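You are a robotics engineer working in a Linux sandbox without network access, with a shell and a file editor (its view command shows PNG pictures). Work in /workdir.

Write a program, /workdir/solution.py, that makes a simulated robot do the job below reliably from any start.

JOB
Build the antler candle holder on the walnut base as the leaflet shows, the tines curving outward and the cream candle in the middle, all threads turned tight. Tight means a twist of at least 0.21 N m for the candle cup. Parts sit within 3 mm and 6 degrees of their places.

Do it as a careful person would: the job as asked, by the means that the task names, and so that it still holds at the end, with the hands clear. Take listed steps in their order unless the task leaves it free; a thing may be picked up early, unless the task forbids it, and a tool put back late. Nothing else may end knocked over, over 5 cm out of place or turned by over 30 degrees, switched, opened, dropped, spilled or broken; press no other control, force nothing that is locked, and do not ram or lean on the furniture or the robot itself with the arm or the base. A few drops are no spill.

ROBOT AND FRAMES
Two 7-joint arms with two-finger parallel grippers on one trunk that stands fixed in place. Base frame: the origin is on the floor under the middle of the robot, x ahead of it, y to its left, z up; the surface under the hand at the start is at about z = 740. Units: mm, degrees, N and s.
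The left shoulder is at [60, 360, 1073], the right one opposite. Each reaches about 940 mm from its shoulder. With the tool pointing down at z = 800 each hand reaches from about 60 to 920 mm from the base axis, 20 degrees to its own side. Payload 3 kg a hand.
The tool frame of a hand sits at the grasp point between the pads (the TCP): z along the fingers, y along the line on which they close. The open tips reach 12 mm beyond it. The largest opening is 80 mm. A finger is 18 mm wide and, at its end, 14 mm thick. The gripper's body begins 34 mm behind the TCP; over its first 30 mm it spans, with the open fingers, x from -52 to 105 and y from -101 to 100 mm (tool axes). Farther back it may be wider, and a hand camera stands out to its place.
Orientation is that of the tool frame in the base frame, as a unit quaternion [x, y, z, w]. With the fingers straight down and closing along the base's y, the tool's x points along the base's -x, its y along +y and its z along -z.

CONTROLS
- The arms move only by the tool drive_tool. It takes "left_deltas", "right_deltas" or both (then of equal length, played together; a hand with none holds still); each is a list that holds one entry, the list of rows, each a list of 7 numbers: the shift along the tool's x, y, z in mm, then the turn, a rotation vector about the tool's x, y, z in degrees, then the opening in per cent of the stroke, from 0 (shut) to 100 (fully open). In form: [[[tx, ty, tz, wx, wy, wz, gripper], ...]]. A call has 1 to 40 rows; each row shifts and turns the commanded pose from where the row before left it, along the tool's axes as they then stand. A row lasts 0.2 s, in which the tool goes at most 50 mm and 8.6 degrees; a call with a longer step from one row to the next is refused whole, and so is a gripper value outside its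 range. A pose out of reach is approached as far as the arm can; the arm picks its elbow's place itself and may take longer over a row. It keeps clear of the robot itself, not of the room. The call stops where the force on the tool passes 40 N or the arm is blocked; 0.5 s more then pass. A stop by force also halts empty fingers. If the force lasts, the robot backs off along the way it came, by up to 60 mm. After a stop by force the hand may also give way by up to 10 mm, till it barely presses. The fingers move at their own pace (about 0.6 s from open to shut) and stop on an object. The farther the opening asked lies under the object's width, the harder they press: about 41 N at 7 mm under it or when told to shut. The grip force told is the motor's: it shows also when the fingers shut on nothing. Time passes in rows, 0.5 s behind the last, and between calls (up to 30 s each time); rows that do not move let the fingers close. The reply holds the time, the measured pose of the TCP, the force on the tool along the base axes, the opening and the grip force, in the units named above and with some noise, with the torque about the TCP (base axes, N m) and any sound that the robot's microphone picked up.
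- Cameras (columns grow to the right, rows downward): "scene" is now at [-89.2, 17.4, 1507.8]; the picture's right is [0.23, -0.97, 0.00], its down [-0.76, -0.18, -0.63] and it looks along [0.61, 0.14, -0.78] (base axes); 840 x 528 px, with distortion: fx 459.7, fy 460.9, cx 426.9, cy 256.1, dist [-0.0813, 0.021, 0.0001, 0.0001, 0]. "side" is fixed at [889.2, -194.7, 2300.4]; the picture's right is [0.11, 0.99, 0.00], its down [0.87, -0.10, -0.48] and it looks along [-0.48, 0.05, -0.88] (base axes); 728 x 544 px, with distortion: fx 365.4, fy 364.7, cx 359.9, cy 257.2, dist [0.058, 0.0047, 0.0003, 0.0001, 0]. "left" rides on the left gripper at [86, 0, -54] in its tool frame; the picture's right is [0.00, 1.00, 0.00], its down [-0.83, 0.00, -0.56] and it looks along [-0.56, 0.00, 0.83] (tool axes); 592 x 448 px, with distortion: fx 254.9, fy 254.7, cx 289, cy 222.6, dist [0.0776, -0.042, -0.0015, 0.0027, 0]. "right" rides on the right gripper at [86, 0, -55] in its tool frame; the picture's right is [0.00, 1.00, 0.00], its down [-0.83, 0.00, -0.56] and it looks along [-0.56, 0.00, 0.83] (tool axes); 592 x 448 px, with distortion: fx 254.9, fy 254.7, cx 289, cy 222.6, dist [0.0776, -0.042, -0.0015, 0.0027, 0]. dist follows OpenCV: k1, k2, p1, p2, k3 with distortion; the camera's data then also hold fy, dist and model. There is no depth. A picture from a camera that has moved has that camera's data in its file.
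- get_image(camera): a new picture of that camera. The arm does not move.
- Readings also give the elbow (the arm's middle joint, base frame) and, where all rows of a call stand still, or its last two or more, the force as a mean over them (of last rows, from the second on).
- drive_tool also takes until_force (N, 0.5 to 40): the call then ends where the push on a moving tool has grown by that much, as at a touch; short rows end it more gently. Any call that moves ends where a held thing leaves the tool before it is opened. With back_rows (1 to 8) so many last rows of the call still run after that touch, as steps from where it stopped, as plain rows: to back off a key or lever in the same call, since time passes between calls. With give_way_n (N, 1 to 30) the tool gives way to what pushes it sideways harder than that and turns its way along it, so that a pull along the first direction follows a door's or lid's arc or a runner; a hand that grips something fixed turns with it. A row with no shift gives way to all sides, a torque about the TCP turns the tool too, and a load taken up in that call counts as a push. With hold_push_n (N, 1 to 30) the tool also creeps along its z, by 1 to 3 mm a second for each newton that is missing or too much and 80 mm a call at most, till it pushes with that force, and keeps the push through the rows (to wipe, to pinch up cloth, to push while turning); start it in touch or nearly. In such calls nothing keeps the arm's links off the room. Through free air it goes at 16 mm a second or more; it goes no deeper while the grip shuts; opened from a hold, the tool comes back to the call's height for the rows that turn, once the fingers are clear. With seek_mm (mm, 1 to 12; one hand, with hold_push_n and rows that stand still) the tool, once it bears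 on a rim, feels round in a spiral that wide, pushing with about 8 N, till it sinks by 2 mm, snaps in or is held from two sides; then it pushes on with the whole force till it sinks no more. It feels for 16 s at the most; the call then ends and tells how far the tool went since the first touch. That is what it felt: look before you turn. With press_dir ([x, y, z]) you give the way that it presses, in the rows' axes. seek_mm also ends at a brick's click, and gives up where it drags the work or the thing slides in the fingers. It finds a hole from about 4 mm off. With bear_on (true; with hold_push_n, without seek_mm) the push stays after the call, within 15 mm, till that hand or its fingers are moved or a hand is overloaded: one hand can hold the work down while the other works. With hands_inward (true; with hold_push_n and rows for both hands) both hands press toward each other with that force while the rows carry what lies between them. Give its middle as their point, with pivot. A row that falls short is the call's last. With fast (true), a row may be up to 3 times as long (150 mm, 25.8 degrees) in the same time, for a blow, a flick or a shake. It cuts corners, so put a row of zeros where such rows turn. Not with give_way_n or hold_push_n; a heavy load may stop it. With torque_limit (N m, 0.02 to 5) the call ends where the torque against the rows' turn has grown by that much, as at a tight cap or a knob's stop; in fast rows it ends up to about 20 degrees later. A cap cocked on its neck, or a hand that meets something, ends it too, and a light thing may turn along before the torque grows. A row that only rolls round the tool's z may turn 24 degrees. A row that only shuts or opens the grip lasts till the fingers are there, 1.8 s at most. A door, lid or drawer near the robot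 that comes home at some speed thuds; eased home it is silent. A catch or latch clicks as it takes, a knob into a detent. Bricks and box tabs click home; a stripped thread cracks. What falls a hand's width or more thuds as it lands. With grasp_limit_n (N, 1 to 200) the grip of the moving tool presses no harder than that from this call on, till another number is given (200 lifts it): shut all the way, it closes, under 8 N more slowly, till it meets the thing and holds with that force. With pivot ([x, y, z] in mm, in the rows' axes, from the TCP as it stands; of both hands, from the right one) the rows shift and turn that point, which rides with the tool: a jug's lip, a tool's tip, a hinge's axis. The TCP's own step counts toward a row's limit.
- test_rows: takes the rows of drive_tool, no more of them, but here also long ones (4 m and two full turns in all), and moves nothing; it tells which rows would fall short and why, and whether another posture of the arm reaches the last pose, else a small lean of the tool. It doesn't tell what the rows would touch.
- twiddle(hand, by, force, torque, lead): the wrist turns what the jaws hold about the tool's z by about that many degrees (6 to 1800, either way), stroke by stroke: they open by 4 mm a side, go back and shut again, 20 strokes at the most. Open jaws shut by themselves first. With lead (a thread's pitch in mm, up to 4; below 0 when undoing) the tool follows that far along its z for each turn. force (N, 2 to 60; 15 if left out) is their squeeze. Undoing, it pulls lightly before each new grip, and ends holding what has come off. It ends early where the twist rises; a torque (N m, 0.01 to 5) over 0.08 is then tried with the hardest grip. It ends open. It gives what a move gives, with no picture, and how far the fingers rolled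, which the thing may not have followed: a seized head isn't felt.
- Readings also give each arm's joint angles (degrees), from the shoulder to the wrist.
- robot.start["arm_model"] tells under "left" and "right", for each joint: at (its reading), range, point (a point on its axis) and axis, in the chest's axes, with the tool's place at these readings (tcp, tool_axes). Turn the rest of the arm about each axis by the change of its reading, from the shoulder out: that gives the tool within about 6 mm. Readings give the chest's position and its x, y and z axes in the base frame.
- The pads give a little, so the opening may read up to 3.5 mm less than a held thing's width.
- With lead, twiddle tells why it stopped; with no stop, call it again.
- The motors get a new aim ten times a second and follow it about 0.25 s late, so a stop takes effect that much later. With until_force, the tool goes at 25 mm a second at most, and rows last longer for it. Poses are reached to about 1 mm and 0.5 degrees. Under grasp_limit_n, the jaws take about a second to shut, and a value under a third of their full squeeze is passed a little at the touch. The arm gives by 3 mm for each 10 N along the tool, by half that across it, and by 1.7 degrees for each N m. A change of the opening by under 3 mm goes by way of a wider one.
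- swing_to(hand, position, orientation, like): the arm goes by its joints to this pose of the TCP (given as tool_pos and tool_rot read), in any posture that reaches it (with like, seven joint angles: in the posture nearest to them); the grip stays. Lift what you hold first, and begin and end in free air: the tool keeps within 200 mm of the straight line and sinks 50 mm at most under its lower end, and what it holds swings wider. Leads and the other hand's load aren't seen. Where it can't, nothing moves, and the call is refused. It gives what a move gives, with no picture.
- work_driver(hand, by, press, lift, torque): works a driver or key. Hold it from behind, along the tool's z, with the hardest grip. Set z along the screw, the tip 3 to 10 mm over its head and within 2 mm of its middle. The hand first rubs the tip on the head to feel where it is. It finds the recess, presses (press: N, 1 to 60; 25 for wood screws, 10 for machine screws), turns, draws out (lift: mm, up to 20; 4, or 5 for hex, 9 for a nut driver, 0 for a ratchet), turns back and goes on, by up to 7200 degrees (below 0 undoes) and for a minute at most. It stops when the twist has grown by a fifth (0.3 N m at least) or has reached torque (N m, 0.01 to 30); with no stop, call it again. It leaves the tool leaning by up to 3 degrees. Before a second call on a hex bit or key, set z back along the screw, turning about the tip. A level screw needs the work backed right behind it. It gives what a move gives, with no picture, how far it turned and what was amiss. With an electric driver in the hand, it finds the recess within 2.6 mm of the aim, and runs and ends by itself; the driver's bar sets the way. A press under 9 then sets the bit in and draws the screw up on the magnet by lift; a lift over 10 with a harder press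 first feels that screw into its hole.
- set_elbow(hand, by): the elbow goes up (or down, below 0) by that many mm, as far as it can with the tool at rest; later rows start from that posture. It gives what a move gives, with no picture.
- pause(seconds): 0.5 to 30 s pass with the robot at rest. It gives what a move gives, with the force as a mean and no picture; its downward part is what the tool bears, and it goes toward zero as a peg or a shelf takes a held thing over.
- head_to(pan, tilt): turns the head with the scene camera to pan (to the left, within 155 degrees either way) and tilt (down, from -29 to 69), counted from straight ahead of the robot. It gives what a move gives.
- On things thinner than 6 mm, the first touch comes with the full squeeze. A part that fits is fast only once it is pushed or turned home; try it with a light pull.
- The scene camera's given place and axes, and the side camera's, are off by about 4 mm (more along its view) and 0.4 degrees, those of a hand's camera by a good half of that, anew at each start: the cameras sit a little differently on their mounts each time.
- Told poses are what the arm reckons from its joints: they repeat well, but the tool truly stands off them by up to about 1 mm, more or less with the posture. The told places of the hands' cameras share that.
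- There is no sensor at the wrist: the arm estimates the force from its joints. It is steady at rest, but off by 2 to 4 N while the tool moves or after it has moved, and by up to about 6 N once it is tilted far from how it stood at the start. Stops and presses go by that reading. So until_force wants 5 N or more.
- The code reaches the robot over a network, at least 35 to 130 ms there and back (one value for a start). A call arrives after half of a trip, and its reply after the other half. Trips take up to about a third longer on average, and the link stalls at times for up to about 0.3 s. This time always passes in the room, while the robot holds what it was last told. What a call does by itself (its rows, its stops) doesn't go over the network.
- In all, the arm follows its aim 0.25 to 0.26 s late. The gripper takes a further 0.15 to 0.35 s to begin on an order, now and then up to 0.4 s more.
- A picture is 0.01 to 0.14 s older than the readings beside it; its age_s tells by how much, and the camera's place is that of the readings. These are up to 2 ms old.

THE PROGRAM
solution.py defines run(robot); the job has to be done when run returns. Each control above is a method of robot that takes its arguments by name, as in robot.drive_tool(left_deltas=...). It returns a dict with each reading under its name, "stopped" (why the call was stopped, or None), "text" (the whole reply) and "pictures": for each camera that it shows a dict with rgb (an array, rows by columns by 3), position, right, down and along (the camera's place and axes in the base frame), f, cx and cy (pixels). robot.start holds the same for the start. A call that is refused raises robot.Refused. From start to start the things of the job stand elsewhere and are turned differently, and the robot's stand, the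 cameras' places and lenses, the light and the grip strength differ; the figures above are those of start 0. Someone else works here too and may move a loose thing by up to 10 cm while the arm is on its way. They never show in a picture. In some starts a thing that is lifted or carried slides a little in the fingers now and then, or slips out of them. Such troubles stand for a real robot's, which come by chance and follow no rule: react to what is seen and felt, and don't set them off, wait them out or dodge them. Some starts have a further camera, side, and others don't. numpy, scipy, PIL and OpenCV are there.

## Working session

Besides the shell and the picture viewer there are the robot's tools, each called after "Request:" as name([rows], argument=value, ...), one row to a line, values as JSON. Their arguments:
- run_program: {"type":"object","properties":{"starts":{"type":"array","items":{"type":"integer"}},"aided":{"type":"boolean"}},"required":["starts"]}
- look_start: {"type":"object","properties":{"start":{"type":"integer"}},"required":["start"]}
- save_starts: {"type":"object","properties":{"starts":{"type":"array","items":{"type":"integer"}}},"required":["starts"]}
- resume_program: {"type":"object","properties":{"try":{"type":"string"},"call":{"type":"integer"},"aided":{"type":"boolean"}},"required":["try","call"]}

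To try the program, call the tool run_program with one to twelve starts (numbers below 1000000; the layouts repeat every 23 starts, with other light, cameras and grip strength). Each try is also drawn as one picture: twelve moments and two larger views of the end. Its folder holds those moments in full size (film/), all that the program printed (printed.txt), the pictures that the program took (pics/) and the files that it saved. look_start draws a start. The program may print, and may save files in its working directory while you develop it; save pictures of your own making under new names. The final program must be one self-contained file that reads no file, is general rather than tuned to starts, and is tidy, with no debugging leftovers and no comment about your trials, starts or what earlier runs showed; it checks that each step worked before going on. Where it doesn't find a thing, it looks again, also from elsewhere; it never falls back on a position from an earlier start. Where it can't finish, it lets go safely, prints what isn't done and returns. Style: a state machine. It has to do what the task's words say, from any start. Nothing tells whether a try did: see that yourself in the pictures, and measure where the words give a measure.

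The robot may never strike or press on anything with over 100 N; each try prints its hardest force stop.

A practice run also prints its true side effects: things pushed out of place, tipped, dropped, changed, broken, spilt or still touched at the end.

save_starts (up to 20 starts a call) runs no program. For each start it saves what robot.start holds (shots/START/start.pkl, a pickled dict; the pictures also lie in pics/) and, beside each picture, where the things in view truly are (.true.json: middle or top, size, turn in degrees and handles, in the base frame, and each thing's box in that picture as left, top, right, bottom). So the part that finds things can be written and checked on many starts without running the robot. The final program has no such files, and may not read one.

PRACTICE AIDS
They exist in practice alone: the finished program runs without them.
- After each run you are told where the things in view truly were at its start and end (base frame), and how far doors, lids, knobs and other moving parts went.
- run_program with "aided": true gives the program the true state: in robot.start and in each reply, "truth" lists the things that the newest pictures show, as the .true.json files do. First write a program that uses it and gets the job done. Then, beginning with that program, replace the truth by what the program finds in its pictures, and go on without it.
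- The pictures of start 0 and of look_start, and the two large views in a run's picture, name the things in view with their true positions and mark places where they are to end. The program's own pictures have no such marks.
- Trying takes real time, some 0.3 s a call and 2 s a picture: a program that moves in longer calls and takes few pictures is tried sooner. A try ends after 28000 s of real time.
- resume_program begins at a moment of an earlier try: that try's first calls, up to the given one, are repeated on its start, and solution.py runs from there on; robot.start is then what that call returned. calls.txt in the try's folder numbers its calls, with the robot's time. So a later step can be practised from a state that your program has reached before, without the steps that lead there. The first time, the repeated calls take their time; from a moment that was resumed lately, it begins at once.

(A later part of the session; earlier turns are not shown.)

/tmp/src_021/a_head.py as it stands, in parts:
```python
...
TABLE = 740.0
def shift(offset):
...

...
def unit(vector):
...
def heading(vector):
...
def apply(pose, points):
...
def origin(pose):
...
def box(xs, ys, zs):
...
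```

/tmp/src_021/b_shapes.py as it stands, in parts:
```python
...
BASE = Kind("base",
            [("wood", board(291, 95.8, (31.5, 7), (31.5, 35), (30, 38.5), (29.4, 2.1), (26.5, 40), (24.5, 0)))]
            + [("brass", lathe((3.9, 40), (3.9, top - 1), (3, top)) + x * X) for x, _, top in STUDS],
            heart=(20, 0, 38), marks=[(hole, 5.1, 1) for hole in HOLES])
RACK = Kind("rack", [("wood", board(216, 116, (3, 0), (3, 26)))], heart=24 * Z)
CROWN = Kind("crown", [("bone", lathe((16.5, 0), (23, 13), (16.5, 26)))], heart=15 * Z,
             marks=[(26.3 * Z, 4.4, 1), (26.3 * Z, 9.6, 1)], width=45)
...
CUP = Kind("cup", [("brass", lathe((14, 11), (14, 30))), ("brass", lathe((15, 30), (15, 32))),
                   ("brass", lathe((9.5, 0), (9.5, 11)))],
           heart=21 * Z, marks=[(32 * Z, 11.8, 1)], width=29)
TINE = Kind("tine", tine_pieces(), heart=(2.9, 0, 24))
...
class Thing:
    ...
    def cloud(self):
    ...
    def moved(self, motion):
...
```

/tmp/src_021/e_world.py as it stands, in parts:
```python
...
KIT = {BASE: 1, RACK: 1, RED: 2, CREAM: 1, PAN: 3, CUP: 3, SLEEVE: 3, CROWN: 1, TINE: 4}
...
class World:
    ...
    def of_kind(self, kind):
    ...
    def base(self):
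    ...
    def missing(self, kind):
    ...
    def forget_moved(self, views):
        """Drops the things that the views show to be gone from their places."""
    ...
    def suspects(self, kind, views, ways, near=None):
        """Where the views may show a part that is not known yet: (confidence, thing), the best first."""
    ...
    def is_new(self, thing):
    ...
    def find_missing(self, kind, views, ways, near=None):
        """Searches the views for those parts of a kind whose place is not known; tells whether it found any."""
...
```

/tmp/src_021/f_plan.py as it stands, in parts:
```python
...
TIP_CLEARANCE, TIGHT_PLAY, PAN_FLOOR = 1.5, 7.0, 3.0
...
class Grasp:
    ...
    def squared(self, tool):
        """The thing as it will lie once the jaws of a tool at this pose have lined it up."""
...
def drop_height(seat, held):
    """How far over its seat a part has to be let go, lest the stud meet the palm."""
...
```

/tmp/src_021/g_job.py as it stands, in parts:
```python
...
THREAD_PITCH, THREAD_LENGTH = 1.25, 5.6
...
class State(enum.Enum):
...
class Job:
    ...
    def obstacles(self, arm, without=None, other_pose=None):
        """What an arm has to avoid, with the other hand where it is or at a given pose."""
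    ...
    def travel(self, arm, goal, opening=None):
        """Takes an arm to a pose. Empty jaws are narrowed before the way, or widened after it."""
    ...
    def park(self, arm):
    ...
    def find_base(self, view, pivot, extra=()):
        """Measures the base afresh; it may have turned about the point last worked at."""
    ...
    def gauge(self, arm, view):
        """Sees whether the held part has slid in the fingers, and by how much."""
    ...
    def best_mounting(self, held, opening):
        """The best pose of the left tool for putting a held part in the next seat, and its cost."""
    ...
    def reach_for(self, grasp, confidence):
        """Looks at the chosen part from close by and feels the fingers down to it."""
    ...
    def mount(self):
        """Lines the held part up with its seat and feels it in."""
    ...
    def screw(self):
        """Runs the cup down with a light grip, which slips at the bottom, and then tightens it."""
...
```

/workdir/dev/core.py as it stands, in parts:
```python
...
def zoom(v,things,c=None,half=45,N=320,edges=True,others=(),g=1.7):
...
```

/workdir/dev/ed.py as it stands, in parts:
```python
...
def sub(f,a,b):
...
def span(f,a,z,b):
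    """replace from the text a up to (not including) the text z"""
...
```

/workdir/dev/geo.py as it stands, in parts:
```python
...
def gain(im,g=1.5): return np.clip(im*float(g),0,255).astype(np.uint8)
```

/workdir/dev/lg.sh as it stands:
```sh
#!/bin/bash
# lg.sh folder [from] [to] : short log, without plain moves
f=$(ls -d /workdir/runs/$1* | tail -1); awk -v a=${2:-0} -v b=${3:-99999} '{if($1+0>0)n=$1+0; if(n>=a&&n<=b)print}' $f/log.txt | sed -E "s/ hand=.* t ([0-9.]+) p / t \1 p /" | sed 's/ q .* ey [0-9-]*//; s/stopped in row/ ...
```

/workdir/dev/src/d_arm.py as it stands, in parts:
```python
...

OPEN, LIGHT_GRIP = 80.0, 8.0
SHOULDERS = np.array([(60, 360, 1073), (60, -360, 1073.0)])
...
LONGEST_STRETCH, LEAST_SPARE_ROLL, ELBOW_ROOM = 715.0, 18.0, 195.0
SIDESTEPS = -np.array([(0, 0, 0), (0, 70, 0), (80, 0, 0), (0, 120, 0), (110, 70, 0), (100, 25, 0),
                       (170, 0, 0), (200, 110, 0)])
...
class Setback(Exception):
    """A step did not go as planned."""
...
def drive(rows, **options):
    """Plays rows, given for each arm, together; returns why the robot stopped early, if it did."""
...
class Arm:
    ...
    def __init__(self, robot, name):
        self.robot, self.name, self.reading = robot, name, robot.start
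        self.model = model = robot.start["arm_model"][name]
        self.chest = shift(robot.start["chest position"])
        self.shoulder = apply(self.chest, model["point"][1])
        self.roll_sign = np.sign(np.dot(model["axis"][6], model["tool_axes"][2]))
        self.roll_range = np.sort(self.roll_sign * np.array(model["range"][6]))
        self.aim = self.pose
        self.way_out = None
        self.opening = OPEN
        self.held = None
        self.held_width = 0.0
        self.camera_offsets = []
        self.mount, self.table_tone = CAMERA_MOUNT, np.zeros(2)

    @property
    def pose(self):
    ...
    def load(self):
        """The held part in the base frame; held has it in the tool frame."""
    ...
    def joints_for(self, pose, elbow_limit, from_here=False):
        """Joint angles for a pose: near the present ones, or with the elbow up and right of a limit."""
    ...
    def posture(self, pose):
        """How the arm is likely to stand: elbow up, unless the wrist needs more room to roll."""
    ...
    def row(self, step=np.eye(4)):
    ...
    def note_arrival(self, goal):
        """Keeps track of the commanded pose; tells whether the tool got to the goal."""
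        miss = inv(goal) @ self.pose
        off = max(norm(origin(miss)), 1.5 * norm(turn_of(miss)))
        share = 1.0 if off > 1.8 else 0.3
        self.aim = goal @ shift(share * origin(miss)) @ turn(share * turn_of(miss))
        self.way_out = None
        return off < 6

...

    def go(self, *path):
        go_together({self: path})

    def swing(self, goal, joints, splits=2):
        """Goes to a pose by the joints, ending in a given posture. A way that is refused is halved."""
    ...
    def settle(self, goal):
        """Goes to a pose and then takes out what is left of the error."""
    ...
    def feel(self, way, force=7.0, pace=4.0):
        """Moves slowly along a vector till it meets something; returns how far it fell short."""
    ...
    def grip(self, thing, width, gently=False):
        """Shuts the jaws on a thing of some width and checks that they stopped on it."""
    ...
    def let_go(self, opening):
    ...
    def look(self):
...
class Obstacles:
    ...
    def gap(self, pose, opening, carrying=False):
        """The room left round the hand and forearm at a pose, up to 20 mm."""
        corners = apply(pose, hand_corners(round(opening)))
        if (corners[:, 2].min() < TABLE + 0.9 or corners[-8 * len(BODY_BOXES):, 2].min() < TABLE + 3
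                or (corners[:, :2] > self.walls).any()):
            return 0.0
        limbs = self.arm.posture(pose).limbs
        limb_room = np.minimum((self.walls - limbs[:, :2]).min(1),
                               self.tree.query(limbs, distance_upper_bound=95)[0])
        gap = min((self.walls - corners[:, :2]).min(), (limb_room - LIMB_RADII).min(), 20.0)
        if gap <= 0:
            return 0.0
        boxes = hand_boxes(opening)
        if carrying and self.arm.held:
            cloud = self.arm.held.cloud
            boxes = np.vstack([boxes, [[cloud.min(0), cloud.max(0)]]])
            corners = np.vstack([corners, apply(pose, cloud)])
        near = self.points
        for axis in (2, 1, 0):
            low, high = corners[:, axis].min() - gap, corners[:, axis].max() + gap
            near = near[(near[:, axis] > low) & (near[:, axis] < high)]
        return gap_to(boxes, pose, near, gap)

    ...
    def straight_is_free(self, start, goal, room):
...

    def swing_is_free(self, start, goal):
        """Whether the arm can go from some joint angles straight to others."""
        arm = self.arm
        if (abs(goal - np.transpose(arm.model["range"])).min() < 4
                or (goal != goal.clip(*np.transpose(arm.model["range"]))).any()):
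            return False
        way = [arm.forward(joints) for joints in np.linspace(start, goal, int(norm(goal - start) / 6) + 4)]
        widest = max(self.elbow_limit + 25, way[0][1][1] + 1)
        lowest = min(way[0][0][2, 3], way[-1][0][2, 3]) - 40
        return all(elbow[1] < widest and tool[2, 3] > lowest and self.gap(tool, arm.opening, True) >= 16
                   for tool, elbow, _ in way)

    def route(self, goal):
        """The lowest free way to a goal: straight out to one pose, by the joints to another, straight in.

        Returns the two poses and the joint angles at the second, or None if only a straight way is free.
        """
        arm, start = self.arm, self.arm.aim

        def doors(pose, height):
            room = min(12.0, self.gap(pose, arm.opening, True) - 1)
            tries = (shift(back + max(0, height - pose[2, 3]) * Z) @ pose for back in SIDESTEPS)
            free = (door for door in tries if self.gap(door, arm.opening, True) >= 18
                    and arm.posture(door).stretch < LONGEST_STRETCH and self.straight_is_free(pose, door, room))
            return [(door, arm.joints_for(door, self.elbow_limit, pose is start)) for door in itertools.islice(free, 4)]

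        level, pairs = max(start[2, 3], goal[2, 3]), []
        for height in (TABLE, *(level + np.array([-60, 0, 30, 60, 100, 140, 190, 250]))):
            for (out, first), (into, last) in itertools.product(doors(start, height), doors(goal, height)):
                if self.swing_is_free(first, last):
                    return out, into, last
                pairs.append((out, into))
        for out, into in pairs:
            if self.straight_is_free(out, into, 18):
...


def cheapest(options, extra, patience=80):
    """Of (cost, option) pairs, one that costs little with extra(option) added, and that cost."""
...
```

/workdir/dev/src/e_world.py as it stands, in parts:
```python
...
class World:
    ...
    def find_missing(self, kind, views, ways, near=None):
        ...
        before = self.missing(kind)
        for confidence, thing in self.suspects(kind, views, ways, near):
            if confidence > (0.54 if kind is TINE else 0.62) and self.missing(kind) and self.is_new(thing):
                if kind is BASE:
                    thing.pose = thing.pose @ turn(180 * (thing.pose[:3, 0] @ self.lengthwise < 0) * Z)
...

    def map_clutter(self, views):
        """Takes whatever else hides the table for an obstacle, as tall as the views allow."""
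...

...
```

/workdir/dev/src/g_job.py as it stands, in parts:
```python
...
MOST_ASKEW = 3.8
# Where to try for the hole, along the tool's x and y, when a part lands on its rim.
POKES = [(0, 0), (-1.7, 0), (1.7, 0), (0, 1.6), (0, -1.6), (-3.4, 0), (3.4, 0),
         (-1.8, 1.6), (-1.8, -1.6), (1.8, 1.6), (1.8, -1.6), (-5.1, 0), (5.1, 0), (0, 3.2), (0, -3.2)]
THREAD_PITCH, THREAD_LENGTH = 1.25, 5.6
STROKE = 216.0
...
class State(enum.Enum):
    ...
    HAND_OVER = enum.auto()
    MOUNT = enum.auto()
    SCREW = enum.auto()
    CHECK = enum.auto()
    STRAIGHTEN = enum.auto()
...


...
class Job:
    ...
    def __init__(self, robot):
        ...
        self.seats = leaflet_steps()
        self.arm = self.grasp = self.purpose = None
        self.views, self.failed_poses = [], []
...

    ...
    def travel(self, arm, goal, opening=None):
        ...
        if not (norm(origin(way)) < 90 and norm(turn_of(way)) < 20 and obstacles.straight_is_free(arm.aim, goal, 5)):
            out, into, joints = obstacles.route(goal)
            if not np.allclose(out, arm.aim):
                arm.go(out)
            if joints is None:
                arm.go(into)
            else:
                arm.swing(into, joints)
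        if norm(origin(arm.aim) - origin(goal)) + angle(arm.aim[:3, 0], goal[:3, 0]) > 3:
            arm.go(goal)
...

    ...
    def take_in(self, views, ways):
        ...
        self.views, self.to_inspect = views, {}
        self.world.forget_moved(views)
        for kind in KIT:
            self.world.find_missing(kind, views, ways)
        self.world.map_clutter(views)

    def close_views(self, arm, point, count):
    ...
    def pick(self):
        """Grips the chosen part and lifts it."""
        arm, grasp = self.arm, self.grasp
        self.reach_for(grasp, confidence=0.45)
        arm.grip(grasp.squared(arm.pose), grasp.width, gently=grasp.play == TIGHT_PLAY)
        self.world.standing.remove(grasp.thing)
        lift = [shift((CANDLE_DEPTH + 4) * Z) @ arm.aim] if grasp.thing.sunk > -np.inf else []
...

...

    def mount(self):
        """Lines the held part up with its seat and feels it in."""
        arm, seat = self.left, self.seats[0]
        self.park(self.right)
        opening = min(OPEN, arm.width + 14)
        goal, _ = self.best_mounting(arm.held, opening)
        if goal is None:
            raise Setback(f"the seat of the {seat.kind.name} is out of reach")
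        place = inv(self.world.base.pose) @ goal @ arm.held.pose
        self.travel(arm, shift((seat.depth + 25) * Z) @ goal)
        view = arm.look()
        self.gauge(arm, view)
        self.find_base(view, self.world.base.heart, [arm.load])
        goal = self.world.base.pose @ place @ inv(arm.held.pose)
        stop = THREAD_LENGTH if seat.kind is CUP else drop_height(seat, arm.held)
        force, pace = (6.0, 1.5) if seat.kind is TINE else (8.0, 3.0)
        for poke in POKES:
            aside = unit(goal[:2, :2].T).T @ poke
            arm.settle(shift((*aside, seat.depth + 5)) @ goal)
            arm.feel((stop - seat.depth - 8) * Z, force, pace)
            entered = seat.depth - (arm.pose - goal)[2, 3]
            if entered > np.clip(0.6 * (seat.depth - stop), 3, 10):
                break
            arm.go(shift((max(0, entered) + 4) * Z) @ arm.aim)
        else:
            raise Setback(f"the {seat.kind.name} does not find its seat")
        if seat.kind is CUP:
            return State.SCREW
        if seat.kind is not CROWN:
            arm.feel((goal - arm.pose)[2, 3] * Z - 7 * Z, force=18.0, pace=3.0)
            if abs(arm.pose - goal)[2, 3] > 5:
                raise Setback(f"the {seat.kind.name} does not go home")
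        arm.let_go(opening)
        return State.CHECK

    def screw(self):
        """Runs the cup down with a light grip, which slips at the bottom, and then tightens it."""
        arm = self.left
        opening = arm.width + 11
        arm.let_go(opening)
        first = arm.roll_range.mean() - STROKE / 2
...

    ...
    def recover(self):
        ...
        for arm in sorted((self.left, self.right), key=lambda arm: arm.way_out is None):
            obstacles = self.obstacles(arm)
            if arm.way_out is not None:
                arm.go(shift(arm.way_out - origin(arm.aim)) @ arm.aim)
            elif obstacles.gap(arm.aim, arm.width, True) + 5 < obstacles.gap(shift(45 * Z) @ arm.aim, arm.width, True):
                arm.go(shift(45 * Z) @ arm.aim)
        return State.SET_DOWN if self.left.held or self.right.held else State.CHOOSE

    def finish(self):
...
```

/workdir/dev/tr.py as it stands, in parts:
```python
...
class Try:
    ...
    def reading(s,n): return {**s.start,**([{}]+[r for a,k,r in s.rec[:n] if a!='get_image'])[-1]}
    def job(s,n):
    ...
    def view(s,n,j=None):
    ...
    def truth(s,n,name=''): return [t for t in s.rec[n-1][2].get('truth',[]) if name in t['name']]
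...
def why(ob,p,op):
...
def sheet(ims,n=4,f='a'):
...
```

```bash
cd /workdir/dev; ./lg.sh 021_start65 636 740 | grep -v '^[0-9]* [lr] [0-9]* t ' | cut -c1-130 | head -50; cat ../runs/021_start65/printed.txt | head -20;  cat ../runs/021_start66/printed.txt | head -20
```

```text
 fit base 0.88 at [592.8 377.3 778. ] moved [0.3 0.5 -0. ] turn [-0. 0. 0.]
 best tine #0 0.84 moved [0.7 -0.5 1.4] turn [0.1 0.1 -0.4]
 chose red candle [749.2 557.4 790. ] left MOUNT lean 0 open 37 skew -0 h 60
 locate red candle 0.03 at [738.7 556.5 790. ] moved [-10.5 -0.9 -0. ] turn [-0. -0. -0.]
!! Setback('the red candle is not where it was')
== recover left 3 red candle call 641 real 2419
== survey left 3 red candle call 642 real 2420
== seek left 3 red candle call 663 real 2475
== seek left 3 red candle call 669 real 2507
== seek left 3 red candle call 671 real 2519
!! Setback('no red candle is to be had')
== recover left 3 red candle call 671 real 2519
== survey left 3 red candle call 672 real 2525
== seek left 3 red candle call 693 real 2574
== seek left 3 red candle call 699 real 2603
== seek left 3 red candle call 703 real 2617
!! Setback('no red candle is to be had')
== recover left 3 red candle call 703 real 2617
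== survey left 3 red candle call 705 real 2623
 chose red candle [749.2 534.2 785. ] left MOUNT lean 0 open 37 skew -0 h 60
 locate red candle 0.75 at [753.6 529.7 785. ] moved [4.4 -4.5 0. ] turn [-0. -0. 0.9]
733 l 9 until_for=9.0 t 1426.9 p [753.3 530. 800.2] F [-1 1 1] w 37.2 0
734 l 1 grasp_lim=200 t 1428.1 p [753.4 530. 800.4] F [-1 1 0] w 20.8 33
== mount left 3 red candle call 735 real 2688
 best red candle #0 1.00 moved [-4.1 0.2 3.2] turn [0.6 0.8 -0. ]
 fit base 0.86 at [593.9 376.9 778. ] moved [1.1 -0.3 -0. ] turn [0. -0. -0.5]
call 542 NUDGE: the tine is not where it was
call 641 PICK: the red candle is not where it was
call 671 SEEK: no red candle is to be had
call 703 SEEK: no red candle is to be had
All done.
real 2811
call 425 MOUNT: the tine does not go home
call 607 NUDGE: the tine is not where it was pushed
call 646 NUDGE: the tine is not where it was
All done.
real 2823
```

```bash
cd /workdir/dev; cat > q13.py <<'E'
from tr import *
T=Try('021_start60');j=T.job(717);w=j.world;V=[T.view(n,j) for n in sorted(T.pics) if n>717][:9] if 0 else [T.view(n,j) for n in [k for k in sorted(T.pics) if k>717][:9]]
print([(t['centre'],t['yaw']) for t in T.truth(723,'base')],w.base.heart)
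w.forget_moved(V);print([t.kind.name for t in w.standing])
for c,t in w.suspects(BASE,V,usual_rests): print(c,origin(t.pose),heading(t.pose[:3,0]))
E
python q13.py
```

```text
[([607.0, 47.0, 797.0], -73.0)] [644.93 125.89 778.  ]
['rack', 'red candle', 'cream candle']
0.5275346634213429 [605.47  50.13 739.97] 106.77437436860136
0.5212214178093574 [604.78  51.33 739.98] 106.58045909445131
```

```bash
cd /workdir/dev; cat > /tmp/a1.py <<'E'
import sys;sys.path.insert(0,'/workdir/dev')
from tr import *
T=Try('021_start65');last=None
for n in sorted(T.pics):
    s=sorted((t['name'][:6],t['centre'],t['tilt']) for t in T.truth(n) if t['centre'][1]>480 and ('candle'==t['name'] or 'rack' in t['name']))
    if len(s)>3 and s!=last and n<745: print(n,s);last=s
P=[k for k in sorted(T.pics) if 640<k<735];print(P)
sheet([gain(cv2.imread(T.pics[n])[...,::-1].astype(np.float32),1.5) for n in (641,665,669,671,699,731) if n in T.pics],3)
E
python /tmp/a1.py
```

```text
[641, 651, 652, 654, 655, 657, 658, 660, 661, 663, 669, 671, 681, 682, 684, 685, 687, 688, 690, 691, 693, 699, 703, 714, 715, 717, 718, 720, 721, 723, 724, 726, 731]
```

View /workdir/v/a.png

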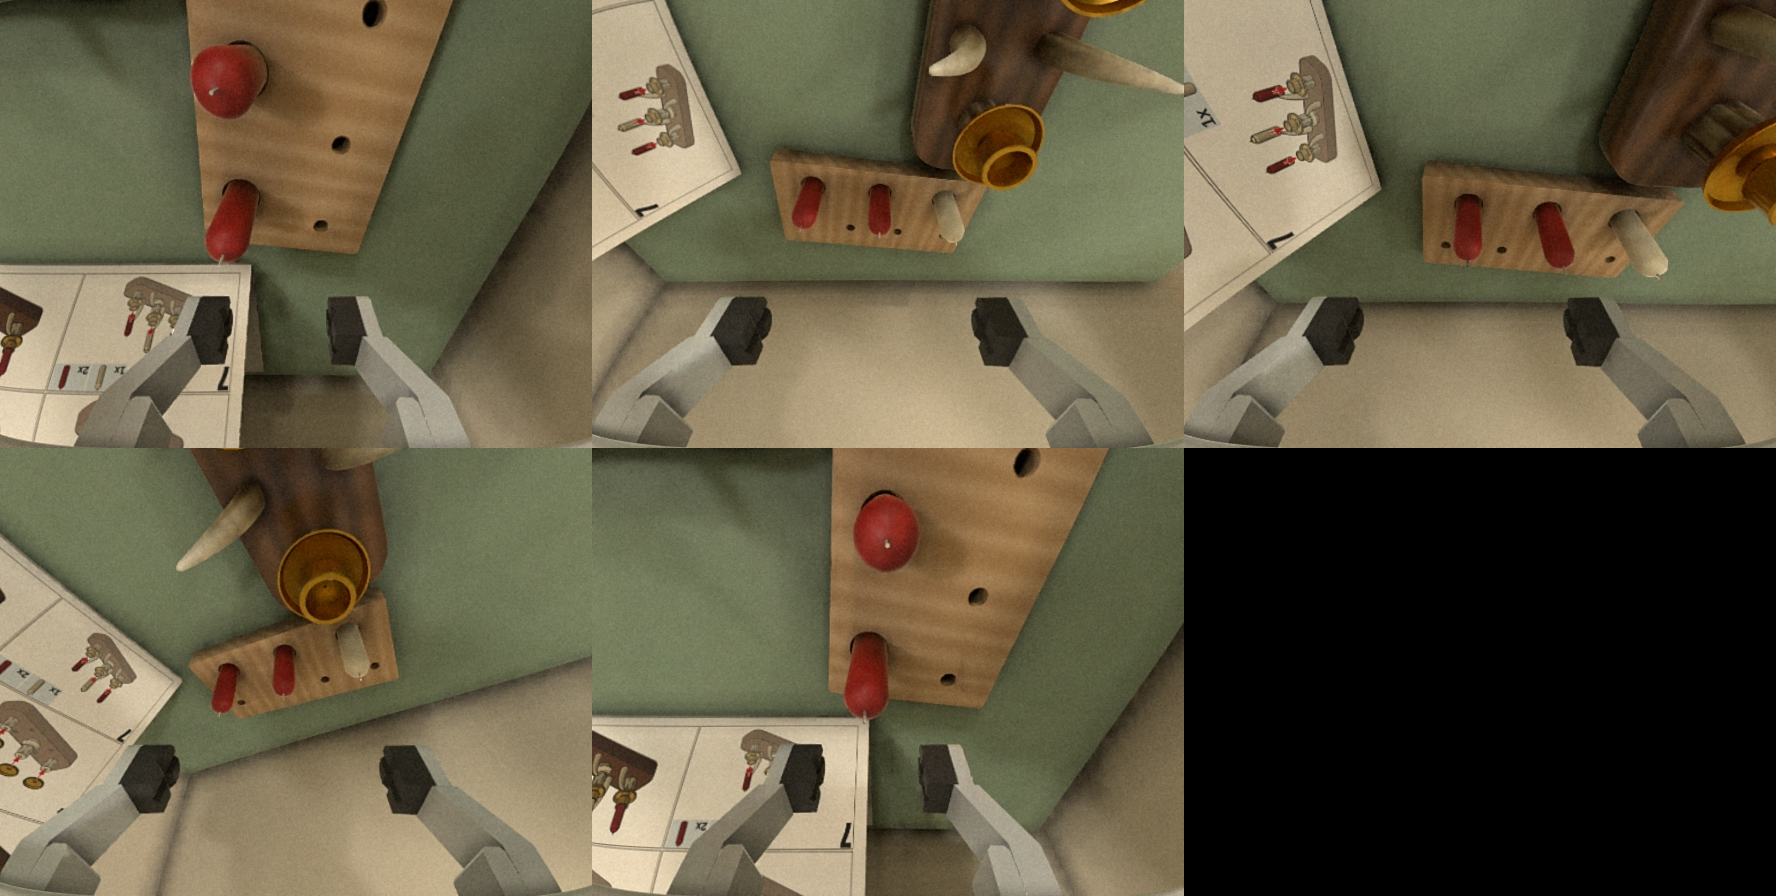

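```bash
cd /workdir/dev; cat > /tmp/a1.py <<'E'
import sys;sys.path.insert(0,'/workdir/dev')
from tr import *
T=Try('021_start65');print(set(t['name'] for t in T.truth(641)))
for f in sorted(glob.glob('/workdir/runs/0[12][018]_start*/rec.pkl')):
    st,rec=pickle.load(open(f,'rb'));last={};o=[]
    for n,(a,k,r) in enumerate(rec):
        if a!='get_image':continue
        for t in r.get('truth',[]):
            if any(x in t['name'] for x in('tine','sleeve','pan','candle','crown')):continue
            c=np.array(t['centre'])
            if t['name'] in last and norm(c-last[t['name']])>8 : o.append('%d %s %s'%(n+1,t['name'][:14],(c-last[t['name']])[:2].astype(int)))
            last[t['name']]=c
    if o:print(f[14:25],o[:4])
E
python /tmp/a1.py
```

```text
{'drip pan', 'antler tine', 'candle cup', 'knobbly antler crown', 'walnut base', 'antler sleeve', 'candle'}
021_start60 ['723 walnut base [-40 -60]']
```

```bash
cd /workdir/dev; cat > /tmp/a1.py <<'E'
import sys;sys.path.insert(0,'/workdir/dev')
from tr import *
T=Try('021_start65');last=None
for n in sorted(T.pics):
    s=sorted(t['centre'] for t in T.truth(n) if t['name']=='candle')
    if len(s)==3 and s!=last and n<735: print(n,s);last=s
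E
python /tmp/a1.py; ./lg.sh 021_start65 535 625 | grep  'chose\|until\|!!\|locate' | cut -c1-140
```

```text
1 [[611.0, 554.0, 783.0], [681.0, 556.0, 783.0], [751.0, 557.0, 783.0]]
460 [[610.0, 554.0, 783.0], [680.0, 556.0, 783.0], [750.0, 557.0, 783.0]]
488 [[609.0, 554.0, 783.0], [679.0, 554.0, 783.0], [749.0, 554.0, 783.0]]
603 [[608.0, 548.0, 783.0], [678.0, 539.0, 783.0], [747.0, 530.0, 783.0]]
 chose tine [817.6 626.7 748. ] left NUDGE lean 27 open 80 [-37.2 21.5 0. ] skew -70 h 46
 locate tine 0.12 at [823.6 616.8 748. ] moved [6. -9.9 -0. ] turn [-0. 0. 4.7]
!! Setback('the tine is not where it was')
 chose tine [821.7 624.6 748. ] left NUDGE lean 18 open 0 [21.5 37.2 0. ] skew 33 h -29
 locate tine 0.78 at [822.3 623.8 748.1] moved [0.6 -0.8 0. ] turn [-0. -0. 0.5]
571 l 9 until_for=9.0 t 1101.5 p [835.5 570.7 757.3] F [0 2 0] w 0.0 26
572 l 9 until_for=9.0 t 1103.8 p [856.6 607.5 757.6] F [1 2 0] w 0.0 26
 chose tine [826.8 643.5 748. ] left NUDGE lean 24 open 80 [16.5 28.6 0. ] skew -60 h 39
 locate tine 0.77 at [827.4 643.4 748. ] moved [0.5 -0. 0. ] turn [0. 0. -0.3]
580 l 9 until_for=9.0 t 1127.3 p [811.4 648.5 769.8] F [-1 1 1] w 79.6 0
581 l 7 until_for=9.0 t 1129.3 p [828.8 676.5 769.8] F [0 3 0] w 79.6 0
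 chose tine [831.4 662.3 748. ] left SET_DOWN lean 25 open 48 skew -51 h 12
 locate tine 0.82 at [831.4 662.6 748. ] moved [-0. 0.3 0. ] turn [-0. 0. 0.5]
591 l 9 until_for=9.0 t 1152.5 p [843.6 662.3 756.4] F [0 1 0] w 48.6 0
598 l 28 until_for=6.0 t 1172.4 p [444.9 230.8 756.5] F [1 3 2] w 16.5 33 STOP 28 (left hand): force changed by as much as was asked
 chose tine [443.3 225.9 748. ] right HAND_OVER lean 0 open 34 skew -5 h 11
 locate tine 0.81 at [442.1 222.9 748.1] moved [-1.1 -2.9 0. ] turn [-0. 0. 1.8]
611 r 9 until_for=9.0 t 1196.2 p [447.4 234.8 753.8] F [0 -1 1] w 34.8 0
621 l 8 until_for=9.0 t 1216.1 p [553.3 72.9 892.5] F [3 2 1] w 27.0 0
```

```bash
cd /workdir/dev; cat > /tmp/a1.py <<'E'
import sys;sys.path.insert(0,'/workdir/dev')
from tr import *
T=Try('021_start65');last=None
for n in sorted(T.pics):
    s=sorted(t['centre'] for t in T.truth(n) if t['name']=='candle')
    if s and 440<n<610: print(n,s[-1],end=';')
E
python /tmp/a1.py;echo; ./lg.sh 021_start65 470 500 all| cut -c1-140
```

```text
444 [751.0, 557.0, 783.0];451 [751.0, 557.0, 783.0];454 [751.0, 557.0, 783.0];460 [750.0, 557.0, 783.0];464 [750.0, 557.0, 783.0];471 [750.0, 557.0, 783.0];474 [750.0, 557.0, 783.0];488 [749.0, 554.0, 783.0];494 [749.0, 554.0, 783.0];501 [749.0, 554.0, 783.0];503 [749.0, 554.0, 783.0];517 [749.0, 554.0, 783.0];537 [749.0, 554.0, 783.0];542 [749.0, 554.0, 783.0];552 [749.0, 554.0, 783.0];553 [749.0, 554.0, 783.0];555 [749.0, 554.0, 783.0];556 [749.0, 554.0, 783.0];558 [749.0, 554.0, 783.0];559 [749.0, 554.0, 783.0];561 [749.0, 554.0, 783.0];562 [749.0, 554.0, 783.0];564 [749.0, 554.0, 783.0];569 [749.0, 554.0, 783.0];576 [749.0, 554.0, 783.0];578 [749.0, 554.0, 783.0];585 [749.0, 554.0, 783.0];589 [749.0, 554.0, 783.0];603 [747.0, 530.0, 783.0];609 [747.0, 530.0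, 783.0];
470 l 1 t 880.1 p [752.3 644.4 859.4] F [-2 1 3] w 79.6 0
471 pic left
== choose left 5 tine call 471 real 1813
 chose tine [753.7 691.6 748. ] left SET_DOWN lean 8 open 37 skew -26 h 11
== pick left 5 tine call 471 real 1816
472 l 1 t 886.5 p [752.3 644.4 859.5] F [-1 1 4] w 36.7 0
473 l 5 t 888.0 p [740.6 696.9 811.2] F [2 2 0] w 36.7 0
474 pic left
 locate tine 0.86 at [751.5 693.7 748.1] moved [-2.2 2. 0. ] turn [0. -0. -1.2]
475 l 4 t 889.5 p [738.8 699.8 800.3] F [2 2 0] w 36.7 0
476 l 9 until_for=9.0 t 891.9 p [740.9 701.9 756.9] F [-2 2 1] w 36.7 0
477 l 1 grasp_lim=7.0 t 894.5 p [740.9 702.4 757. ] F [-1 3 2] w 18.5 7
478 l 1 grasp_lim=200 t 895.9 p [741.2 701.9 756.9] F [-1 3 4] w 16.5 31
479 l 5 t 897.4 p [738.7 698.3 811.3] F [1 2 0] w 16.5 31
== set_down left 5 tine call 479 real 1838
480 l 6 t 901.1 p [738.5 628.3 897. ] F [2 4 1] w 16.5 31
481 l swi 0 t 907.4 p [486.3 68.9 897.1] F [0 4 -1] w 16.5 31
482 l 6 t 909.2 p [486.4 140. 837.2] F [1 2 -2] w 16.5 31
483 l 28 until_for=6.0 t 915.6 p [487.5 139.1 757.3] F [0 4 2] w 16.5 31 STOP 28 (left hand): force changed by as much as was asked
484 l 1 t 916.7 p [487.5 139.2 757.3] F [0 3 2] w 34.5 0
485 l 5 t 918.3 p [488.6 139.2 812.2] F [1 2 0] w 34.5 0
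486 l 5 t 919.9 p [553.7 140.1 859.7] F [-1 2 1] w 34.5 0
487 l 1 t 921.3 p [553.4 140.1 859.7] F [0 2 1] w 80.0 0
488 pic left
== choose left 5 tine call 488 real 1876
 chose tine [507.6 139.4 748. ] right HAND_OVER lean 0 open 34 skew -5 h 11
== pick left 5 tine call 488 real 1876
489 l swi 0 t 926.5 p [439.6 573.1 1000.5] F [2 2 2] w 80.0 0
490 r 1 t 927.6 p [389.9 -520. 1019.5] F [0 0 -1] w 34.6 0
491 r 4 t 929.8 p [389.7 -520.2 1049.9] F [1 0 -1] w 34.6 0
492 r swi 0 t 933.2 p [495.2 137.4 1049.9] F [-1 -1 0] w 34.6 0
493 r 9 t 935.6 p [494.6 136.8 808.4] F [-2 0 0] w 34.6 0
494 pic right
 locate tine 0.91 at [503.7 138.4 748.1] moved [-3.9 -1. 0. ] turn [0. -0. -1.9]
495 r 4 t 937.8 p [490. 137.5 797.7] F [0 0 0] w 34.6 0
496 r 9 until_for=9.0 t 940.2 p [490.9 137.8 754.2] F [-2 -1 1] w 34.6 0
497 r 1 grasp_lim=200 t 941.7 p [490.9 137.8 754.1] F [-2 0 1] w 16.6 33
498 r 5 t 943.3 p [491. 137.4 808.4] F [0 0 -3] w 16.6 33
== hand_over left 5 tine call 498 real 1903
499 r swi 0 t 948.9 p [560.7 40.2 930.1] F [-1 0 1] w 16.6 33
500 l swi 0 t 952.5 p [542.5 114.5 986.8] F [4 2 2] w 80.0 0
```

```bash
cd /workdir/dev; ./lg.sh 021_start65 589 598 all| cut -c1-140; cat > /tmp/a1.py <<'E'
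import sys;sys.path.insert(0,'/workdir/dev')
from tr import *
T=Try('021_start65');j=T.job(589);v=T.view(589,j);w=j.world
ims=[zoom(v,w.of_kind(RACK)+w.of_kind(TINE),w.of_kind(TINE)[-1].heart,half=110,N=600,edges=False)]
j=T.job(474);v=T.view(474,j);w=j.world
ims+=[zoom(v,w.of_kind(RACK)+w.of_kind(TINE),(751,693,748),half=110,N=600,edges=False)]
sheet(ims,2)
for n in (478,479,480,593,594,595):
    j=T.job(n+1 if n in(478,593) else n);j.left.reading=T.reading(n);print(n,why(j.obstacles(j.left),j.left.pose,17),j.left.reading['left_elbow'])
E
python /tmp/a1.py
```

```text
589 pic left
 locate tine 0.82 at [831.4 662.6 748. ] moved [-0. 0.3 0. ] turn [-0. 0. 0.5]
590 l 4 t 1150.1 p [838.8 656.9 799.5] F [-1 3 1] w 48.6 0
591 l 9 until_for=9.0 t 1152.5 p [843.6 662.3 756.4] F [0 1 0] w 48.6 0
592 l 1 grasp_lim=7.0 t 1155.3 p [843.3 663.6 756.9] F [0 4 0] w 27.3 7
593 l 1 grasp_lim=200 t 1156.5 p [843.6 662.4 756.2] F [0 2 -1] w 16.5 32
594 l 5 t 1158.1 p [836.9 657.8 810.8] F [0 4 0] w 16.5 33
== set_down left 4 tine call 594 real 2256
595 l 5 t 1160.9 p [837.8 657.6 866.9] F [0 2 0] w 16.5 33
596 l swi 0 t 1164.4 p [365.2 231.6 866.5] F [1 4 0] w 16.5 34
597 l 5 t 1166.0 p [445.2 231.5 836.8] F [-1 3 0] w 16.5 33
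598 l 28 until_for=6.0 t 1172.4 p [444.9 230.8 756.5] F [1 3 2] w 16.5 33 STOP 28 (left hand): force changed by as much as was asked
478 st 669 bend 44 roll -91 | z 2.5 body 43 wall 10 limbwall 32 limb 69 box11 17 [752. 568. 812.] [344.0, 499.8, 1150.9]
479 st 658 bend 46 roll -91 | z 56.9 body 97 wall 13 limbwall 36 limb 121 box11 42 [751. 561. 821.] [334.0, 493.1, 1190.1]
480 st 629 bend 50 roll -95 | z 142.7 body 183 wall 83 limbwall 106 limb 189 box0 87 [744. 563. 818.] [310.0, 460.0, 1257.9]
593 st 699 bend 30 roll 142 | z 1.5 body 36 wall 20 limbwall 95 limb 20 box9 10 [785. 627. 766.] [361.1, 486.1, 1084.1]
594 st 681 bend 30 roll 141 | z 56.1 body 91 wall 25 limbwall 100 limb 72 box8 29 [883. 529. 850.] [353.9, 485.9, 1140.1]
595 st 675 bend 33 roll 143 | z 112.2 body 147 wall 25 limbwall 100 limb 128 box7 42 [904. 529. 886.] [344.9, 484.0, 1173.9]
```

View /workdir/v/a.png

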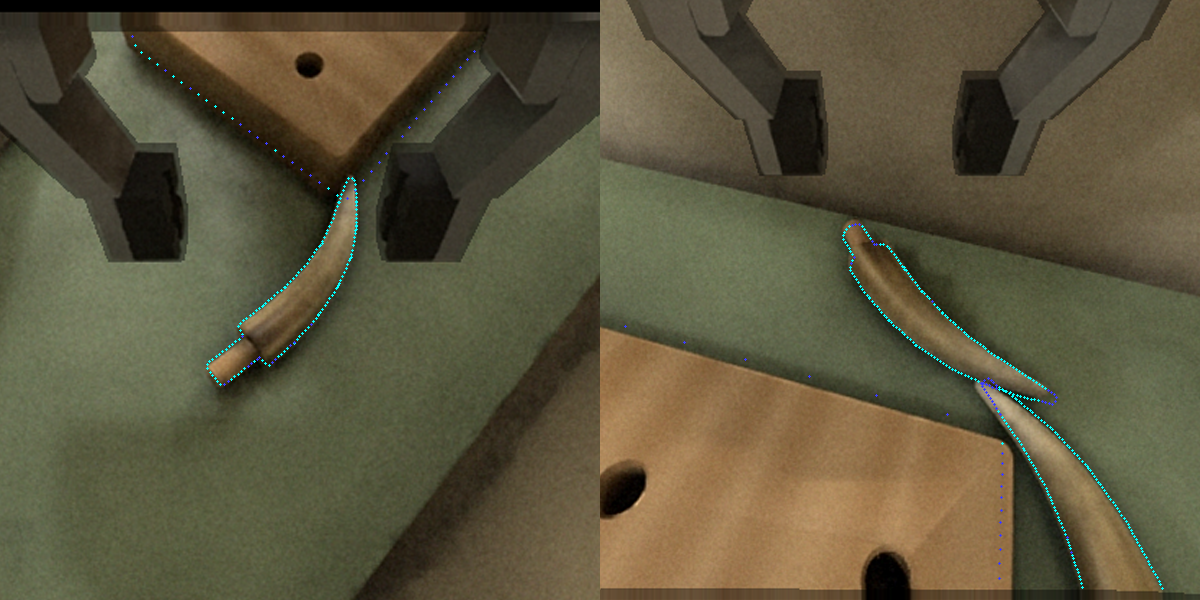

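```bash
cd /workdir/dev; cat ed.py; cat > /tmp/e1.py <<'E'
import sys;sys.path.insert(0,'/workdir/dev')
from ed import *
sub('d','''        self.way_out = None
        return off < 6
''','''        self.way_out = None
        if off >= 6 and not self.reading["stopped"]:
            count = int(off / 10) + 2
            drive({self: [self.row(shift(2 * origin(miss) / count))] * count})
            self.aim = self.pose
        return off < 6
''')
sub('d','''"""Keeps track of the commanded pose; tells whether the tool got to the goal."""''','''"""Keeps track of the commanded pose; tells whether the tool got to the goal, else eases off."""''')
sub('d','''    def go(self, *path):''','''    def note_slide(self, drop):
        """Takes in that the held part hangs lower than was thought, having slid along the fingers."""
        self.held = self.held.moved(shift(drop / -self.pose[2, 2] * Z))

    def go(self, *path):''')
sub('d','''            boxes = np.vstack([boxes, [[cloud.min(0), cloud.max(0)]]])
            corners = np.vstack([corners, apply(pose, cloud)])
''','''            boxes = np.vstack([boxes, [[cloud.min(0), cloud.max(0) + SLIDE_ROOM * Z]]])
            corners = np.vstack([corners, apply(pose, box(*boxes[-1].T))])
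''')
sub('d','''OPEN, LIGHT_GRIP = 80.0, 8.0''','''OPEN, LIGHT_GRIP, SLIDE_ROOM = 80.0, 8.0, 10.0''')
sub('d','''    def swing_is_free(self, start, goal):''','''    def swing_is_free(self, start, goal, room):''')
sub('d','''self.gap(tool, arm.opening, True) >= 16''','''self.gap(tool, arm.opening, True) >= room''')
span('d','''    def route(self, goal):''','''def cheapest(''','''    def exits(self, pose, height, room):
        """Yields the ways from a pose to one that has room and is at least this high, as lists of poses."""
        least = min(0.67 * room, self.gap(pose, self.arm.opening, True) - 1)
        for step in SIDESTEPS + max(0, height - pose[2, 3]) * Z:
            end, corner = shift(step) @ pose, shift(step * (1, 0, 1)) @ pose
            if self.gap(end, self.arm.opening, True) >= room and self.arm.posture(end).stretch < LONGEST_STRETCH:
                for way in ([pose, end], [pose, corner, end])[:1 + bool(step[1])]:
                    if all(self.straight_is_free(a, b, least) for a, b in zip(way, way[1:])):
                        yield way
                        break

    def route(self, goal, room):
        """The lowest way to a goal that has some room: straight out, by the joints, and straight in.

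        Returns the poses of the way out, those of the way in and the joint angles at the first of
        these, which are None if only a straight way is free. Returns None if there is no way.
        """
        arm, start = self.arm, self.arm.aim
        level, pairs = max(start[2, 3], goal[2, 3]), []
        for height in (TABLE, *(level + np.array([-60, 0, 30, 60, 100, 140, 190, 250]))):
            outs, ins = ([(way, arm.joints_for(way[-1], self.elbow_limit, pose is start))
                          for way in itertools.islice(self.exits(pose, height, room), 4)] for pose in (start, goal))
            for (out, first), (into, last) in itertools.product(outs, ins):
                if self.swing_is_free(first, last, room - 2):
                    return out, into[::-1], last
                pairs.append((out, into[::-1], None))
        return next((pair for pair in pairs if self.straight_is_free(pair[0][-1], pair[1][0], room)), None)


''')
sub('g','''            out, into, joints = obstacles.route(goal)
            if not np.allclose(out, arm.aim):
                arm.go(out)
            if joints is None:
                arm.go(into)
            else:
                arm.swing(into, joints)
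''','''            route = obstacles.route(goal, 18) or obstacles.route(goal, 7)
            if route is None:
                raise Setback(f"the {arm.name} arm has no free way")
            out, into, joints = route
            if not np.allclose(out[-1], arm.aim):
                arm.go(*out[1:])
            if joints is None:
                arm.go(into[0])
            else:
                arm.swing(into[0], joints)
            for corner in into[1:-1]:
                arm.go(corner)
''')
span('g','''# Where to try for the hole''','''THREAD_PITCH,''','''# Where to try for the hole, along and across the jaws, when a part lands on its rim.
POKES = sorted(itertools.product((0, -2, 2, -4, 4, -6, 6), (0, 1.5, -1.5, 3, -3)),
               key=lambda poke: np.hypot(poke[0] / 1.8, poke[1] - 0.4))[:27]
''')
sub('g','''    MOUNT = enum.auto()
''','''    MOUNT = enum.auto()
    INSERT = enum.auto()
''')
sub('g','''self.arm = self.grasp = self.purpose = None''','''self.arm = self.grasp = self.purpose = self.target = None''')
span('g','''    def mount(self):''','''    def screw(self):''','''    def mount(self):
        """Takes the held part over its seat and measures both."""
        arm, seat = self.left, self.seats[0]
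        self.park(self.right)
        goal, _ = self.best_mounting(arm.held, min(OPEN, arm.width + 14))
        if goal is None:
            raise Setback(f"the seat of the {seat.kind.name} is out of reach")
        place = inv(self.world.base.pose) @ goal @ arm.held.pose
        self.travel(arm, shift((seat.depth + 25) * Z) @ goal)
        view = arm.look()
        self.gauge(arm, view)
        self.find_base(view, self.world.base.heart, [arm.load])
        self.target = self.world.base.pose @ place
        return State.INSERT

    def insert(self):
        """Feels the held part into its seat, trying round about if it lands on the rim."""
        arm, seat, target = self.left, self.seats[0], self.target
        stop = THREAD_LENGTH if seat.kind is CUP else drop_height(seat, arm.held)
        force, pace = (6.0, 1.5) if seat.kind is TINE else (8.0, 3.0)
        axes = unit(arm.pose[:2, :2].T) * np.copysign(1, arm.pose[:3, 1] @ target[:3, 1])

        def entered():
            return seat.depth - (arm.load.pose - target)[2, 3]

        if arm.feel(origin(target - arm.load.pose) + (seat.depth + 6) * Z) > 2:
            arm.note_slide(-entered())
        for poke in POKES:
            arm.settle(shift((*poke @ axes, seat.depth + 5)) @ target @ inv(arm.held.pose))
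            arm.feel((stop - seat.depth - 8) * Z, force, pace)
            if entered() > np.clip(0.6 * (seat.depth - stop), 3, 10):
                break
            arm.note_slide(max(0, -entered() - 1.5))
            arm.go(shift((max(0, entered()) + 4) * Z) @ arm.aim)
        else:
            raise Setback(f"the {seat.kind.name} does not find its seat")
        if seat.kind is CUP:
            return State.SCREW
        if seat.kind is not CROWN:
            arm.feel((entered() - seat.depth - 8) * Z, force=18.0, pace=3.0)
            if not -8 < entered() - seat.depth < 6:
                raise Setback(f"the {seat.kind.name} does not go home")
        arm.let_go(min(OPEN, arm.width + 14))
        return State.CHECK

''')
sub('g','''        self.world.forget_moved(views)
        for kind in KIT:
            self.world.find_missing(kind, views, ways)
        self.world.map_clutter(views)
''','''        self.world.update(views, ways)
''')
sub('e','''    def map_clutter(self, views):''','''    def update(self, views, ways):
        """Takes in views of the whole table. The wooden boards, which may have been jogged, are found anew."""
        self.forget_moved(views)
        for kind in KIT:
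            known = self.of_kind(kind) if kind.colour == "wood" else []
            self.standing = [thing for thing in self.standing if thing not in known]
            if not self.find_missing(kind, views, ways):
                self.standing += known
        self.map_clutter(views)

    def map_clutter(self, views):''')
sub('e','''        for confidence, thing in self.suspects(kind, views, ways, near):
            if confidence > (0.54 if kind is TINE else 0.62) and self.missing(kind) and self.is_new(thing):
''','''        enough = {TINE: 0.54, BASE: max(0.42, 0.62 - 0.03 * len(self.built))}.get(kind, 0.62)
        for confidence, thing in self.suspects(kind, views, ways, near):
            if confidence > enough and self.missing(kind) and self.is_new(thing):
''')
sub('g','''        """Grips the chosen part and lifts it."""
        arm, grasp = self.arm, self.grasp
        self.reach_for(grasp, confidence=0.45)
        arm.grip(grasp.squared(arm.pose), grasp.width, gently=grasp.play == TIGHT_PLAY)
''','''        """Grips the chosen part and lifts it. In a tight spot that may jog others, so a survey follows."""
        arm, grasp = self.arm, self.grasp
        cramped = grasp.play == TIGHT_PLAY
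        self.reach_for(grasp, confidence=0.45)
        arm.grip(grasp.squared(arm.pose), grasp.width, gently=cramped)
        if cramped:
            self.views = []
''')
sub('g','''            obstacles = self.obstacles(arm)
            if arm.way_out is not None:
                arm.go(shift(arm.way_out - origin(arm.aim)) @ arm.aim)
            elif obstacles.gap(arm.aim, arm.width, True) + 5 < obstacles.gap(shift(45 * Z) @ arm.aim, arm.width, True):
                arm.go(shift(45 * Z) @ arm.aim)
''','''            if arm.way_out is not None:
                arm.go(shift(arm.way_out - origin(arm.aim)) @ arm.aim)
            here, above = (self.obstacles(arm).gap(shift(up * Z) @ arm.aim, arm.width, True) for up in (0, 45))
            if above > here + 1:
                arm.go(shift(45 * Z) @ arm.aim)
''')
E
python /tmp/e1.py; sed -n 1,60p m6.py
```

```text
import glob
def sub(f,a,b):
    f=glob.glob('/workdir/dev/src/'+f+'*')[0] if len(f)==1 else f
    s=open(f).read();assert s.count(a)==1,(f,a,s.count(a));open(f,'w').write(s.replace(a,b))
def span(f,a,z,b):
    """replace from the text a up to (not including) the text z"""
    f=glob.glob('/workdir/dev/src/'+f+'*')[0] if len(f)==1 else f
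    s=open(f).read();assert s.count(a)==1,(f,a,s.count(a));i=s.index(a);j=s.index(z,i+1) if z else len(s);open(f,'w').write(s[:i]+b+s[j:])
# dry planning of a whole job on the saved worlds, with a robot that only keeps its poses
from m4 import *
import core
class Dry:
    class Refused(Exception):pass
    def __init__(s,st): s.start=st;s.r=dict(st,stopped=None);s.t=0
    def drive_tool(s,**k):
        s.r=dict(s.r);n=0
        for h in('left','right'):
            if h+'_deltas' in k:
                P=shift(s.r[h+'_tool_pos']);P[:3,:3]=Rotation.from_quat(s.r[h+'_tool_rot']).as_matrix();n=len(k[h+'_deltas'][0])
                for r in k[h+'_deltas'][0]:
                    assert norm(r[:3])<=50 and (norm(r[3:6])<=8.6 or norm(r[3:5])<1e-6),r
                    P=P@shift(r[:3])@turn(r[3:6])
                s.r[h+'_tool_pos']=origin(P);s.r[h+'_tool_rot']=Rotation.from_matrix(P[:3,:3]).as_quat();s.r[h+'_gripper_width']=r[6]*.8 or s.w[h]
        for h in('left','right'):
            if h+'_deltas' in k and n>1:
                a=getattr(j,h);a.reading=s.r;q=a.joints_for(a.pose,0,True);s.r[h+'_joint angles']=q
                if h=='left':s.ey=max(getattr(s,'ey',0),a.forward(q)[1][1]-j.world.edge+546)
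        if k.get('until_force')==18: s.r['left_tool_pos']=s.r['left_tool_pos']+7*Z;s.t+=1;return dict(s.r,stopped='x')
        s.t+=n*.2+.6;return s.r
    def swing_to(s,hand,position,orientation,like):
        s.t+=.7+abs(np.subtract(like,s.r[hand+'_joint angles'])).max()/40
        s.r=dict(s.r,**{hand+'_tool_pos':position,hand+'_tool_rot':orientation,hand+'_joint angles':like});return s.r
class FakeView:
    open=None;pose=np.eye(4)
    def open_past(s,p):pass
core.locate=lambda *a,**k:1;core.fit=lambda *a,**k:1
Arm.look=lambda s:FakeView();Job.gauge=Job.find_base=lambda *a:1
def scr(s): s.left.let_go(40);return State.CHECK
Job.screw=scr
_bp=Job.best_place
def bp(s,a): g=_bp(s,a);s.lastp=g and g.thing;return g
Job.best_place=bp
def lf(s,k,p,a):
    t=s.lastp if s.purpose is not State.NUDGE else None
    if t is None:
        g=s.grasp;t=g.thing;d=unit(g.way);P=apply(g.pose,hand_corners(g.opening)[:48]);toe=P[P[:,2]<P[:,2].min()+5.5].mean(0);h=min((h for h in handles(t) if h[1]@d>.999),key=lambda h:norm((h[0]-toe)[:2]))
        t=list(pushed(t,h[0],d,s.world.room(t)))[:int(norm(g.way)/10)][-1][1]
    s.world.standing.append(t);return True
Job.see_mounted=lambda s,v:(1,s.world.built[-1].moved(s.world.base.pose))
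Job.look_for=lf
for s in map(int,sys.argv[1:]):
    R=Dry(start(s));j=Job(R);j.world=w=loadw(s);R.w={};j.views=[1];o=[];t0=time.time();st=State.CHOOSE;T={}
    while st is not State.END:
        try:
            t1=time.time();nx=getattr(j,st.name.lower())();T[st.name[:4]]=T.get(st.name[:4],0)+time.time()-t1
            if nx in(State.PICK,State.NUDGE):
                g=j.grasp;R.w={'left':12,j.arm.name:getattr(g,'width',0)};lean=angle(g.pose[:3,2],-Z);gp=j.alone(j.arm,g.thing).gap(g.pose,g.opening)
                if j.purpose in(State.SET_DOWN,State.NUDGE):o.append('%s%s:%s%s%s%s'%('NUDGE'*(nx is State.NUDGE)+'CLEAR'*(g.thing.kind is not j.seats[0].kind),g.thing.kind.name[:3],j.arm.name[0],'%.0f'%lean if lean>2 else '','o%.0f'%(g.opening-g.width) if getattr(g,'play',0)==7 else '','g%.0f'%gp if gp<6 else ''))
                if len(o)>14: break
            if nx is State.SEEK: o.append('NO %s %s'%(j.seats[0].kind.name,[t.heart[:2].round().tolist() for t in w.of_kind(j.seats[0].kind)]));j.seats.pop(0);nx=State.CHOOSE
            st=nx
        except Setback as e: o.append('FAIL %s %s %s'%(st.name,j.seats[0].kind.name,e));break
    print(s,'ey %.0f sim %.0f cpu %.0f'%(R.ey,R.t,time.time()-t0),{k:round(v) for k,v in T.items() if v>8},*o,flush=True)
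```

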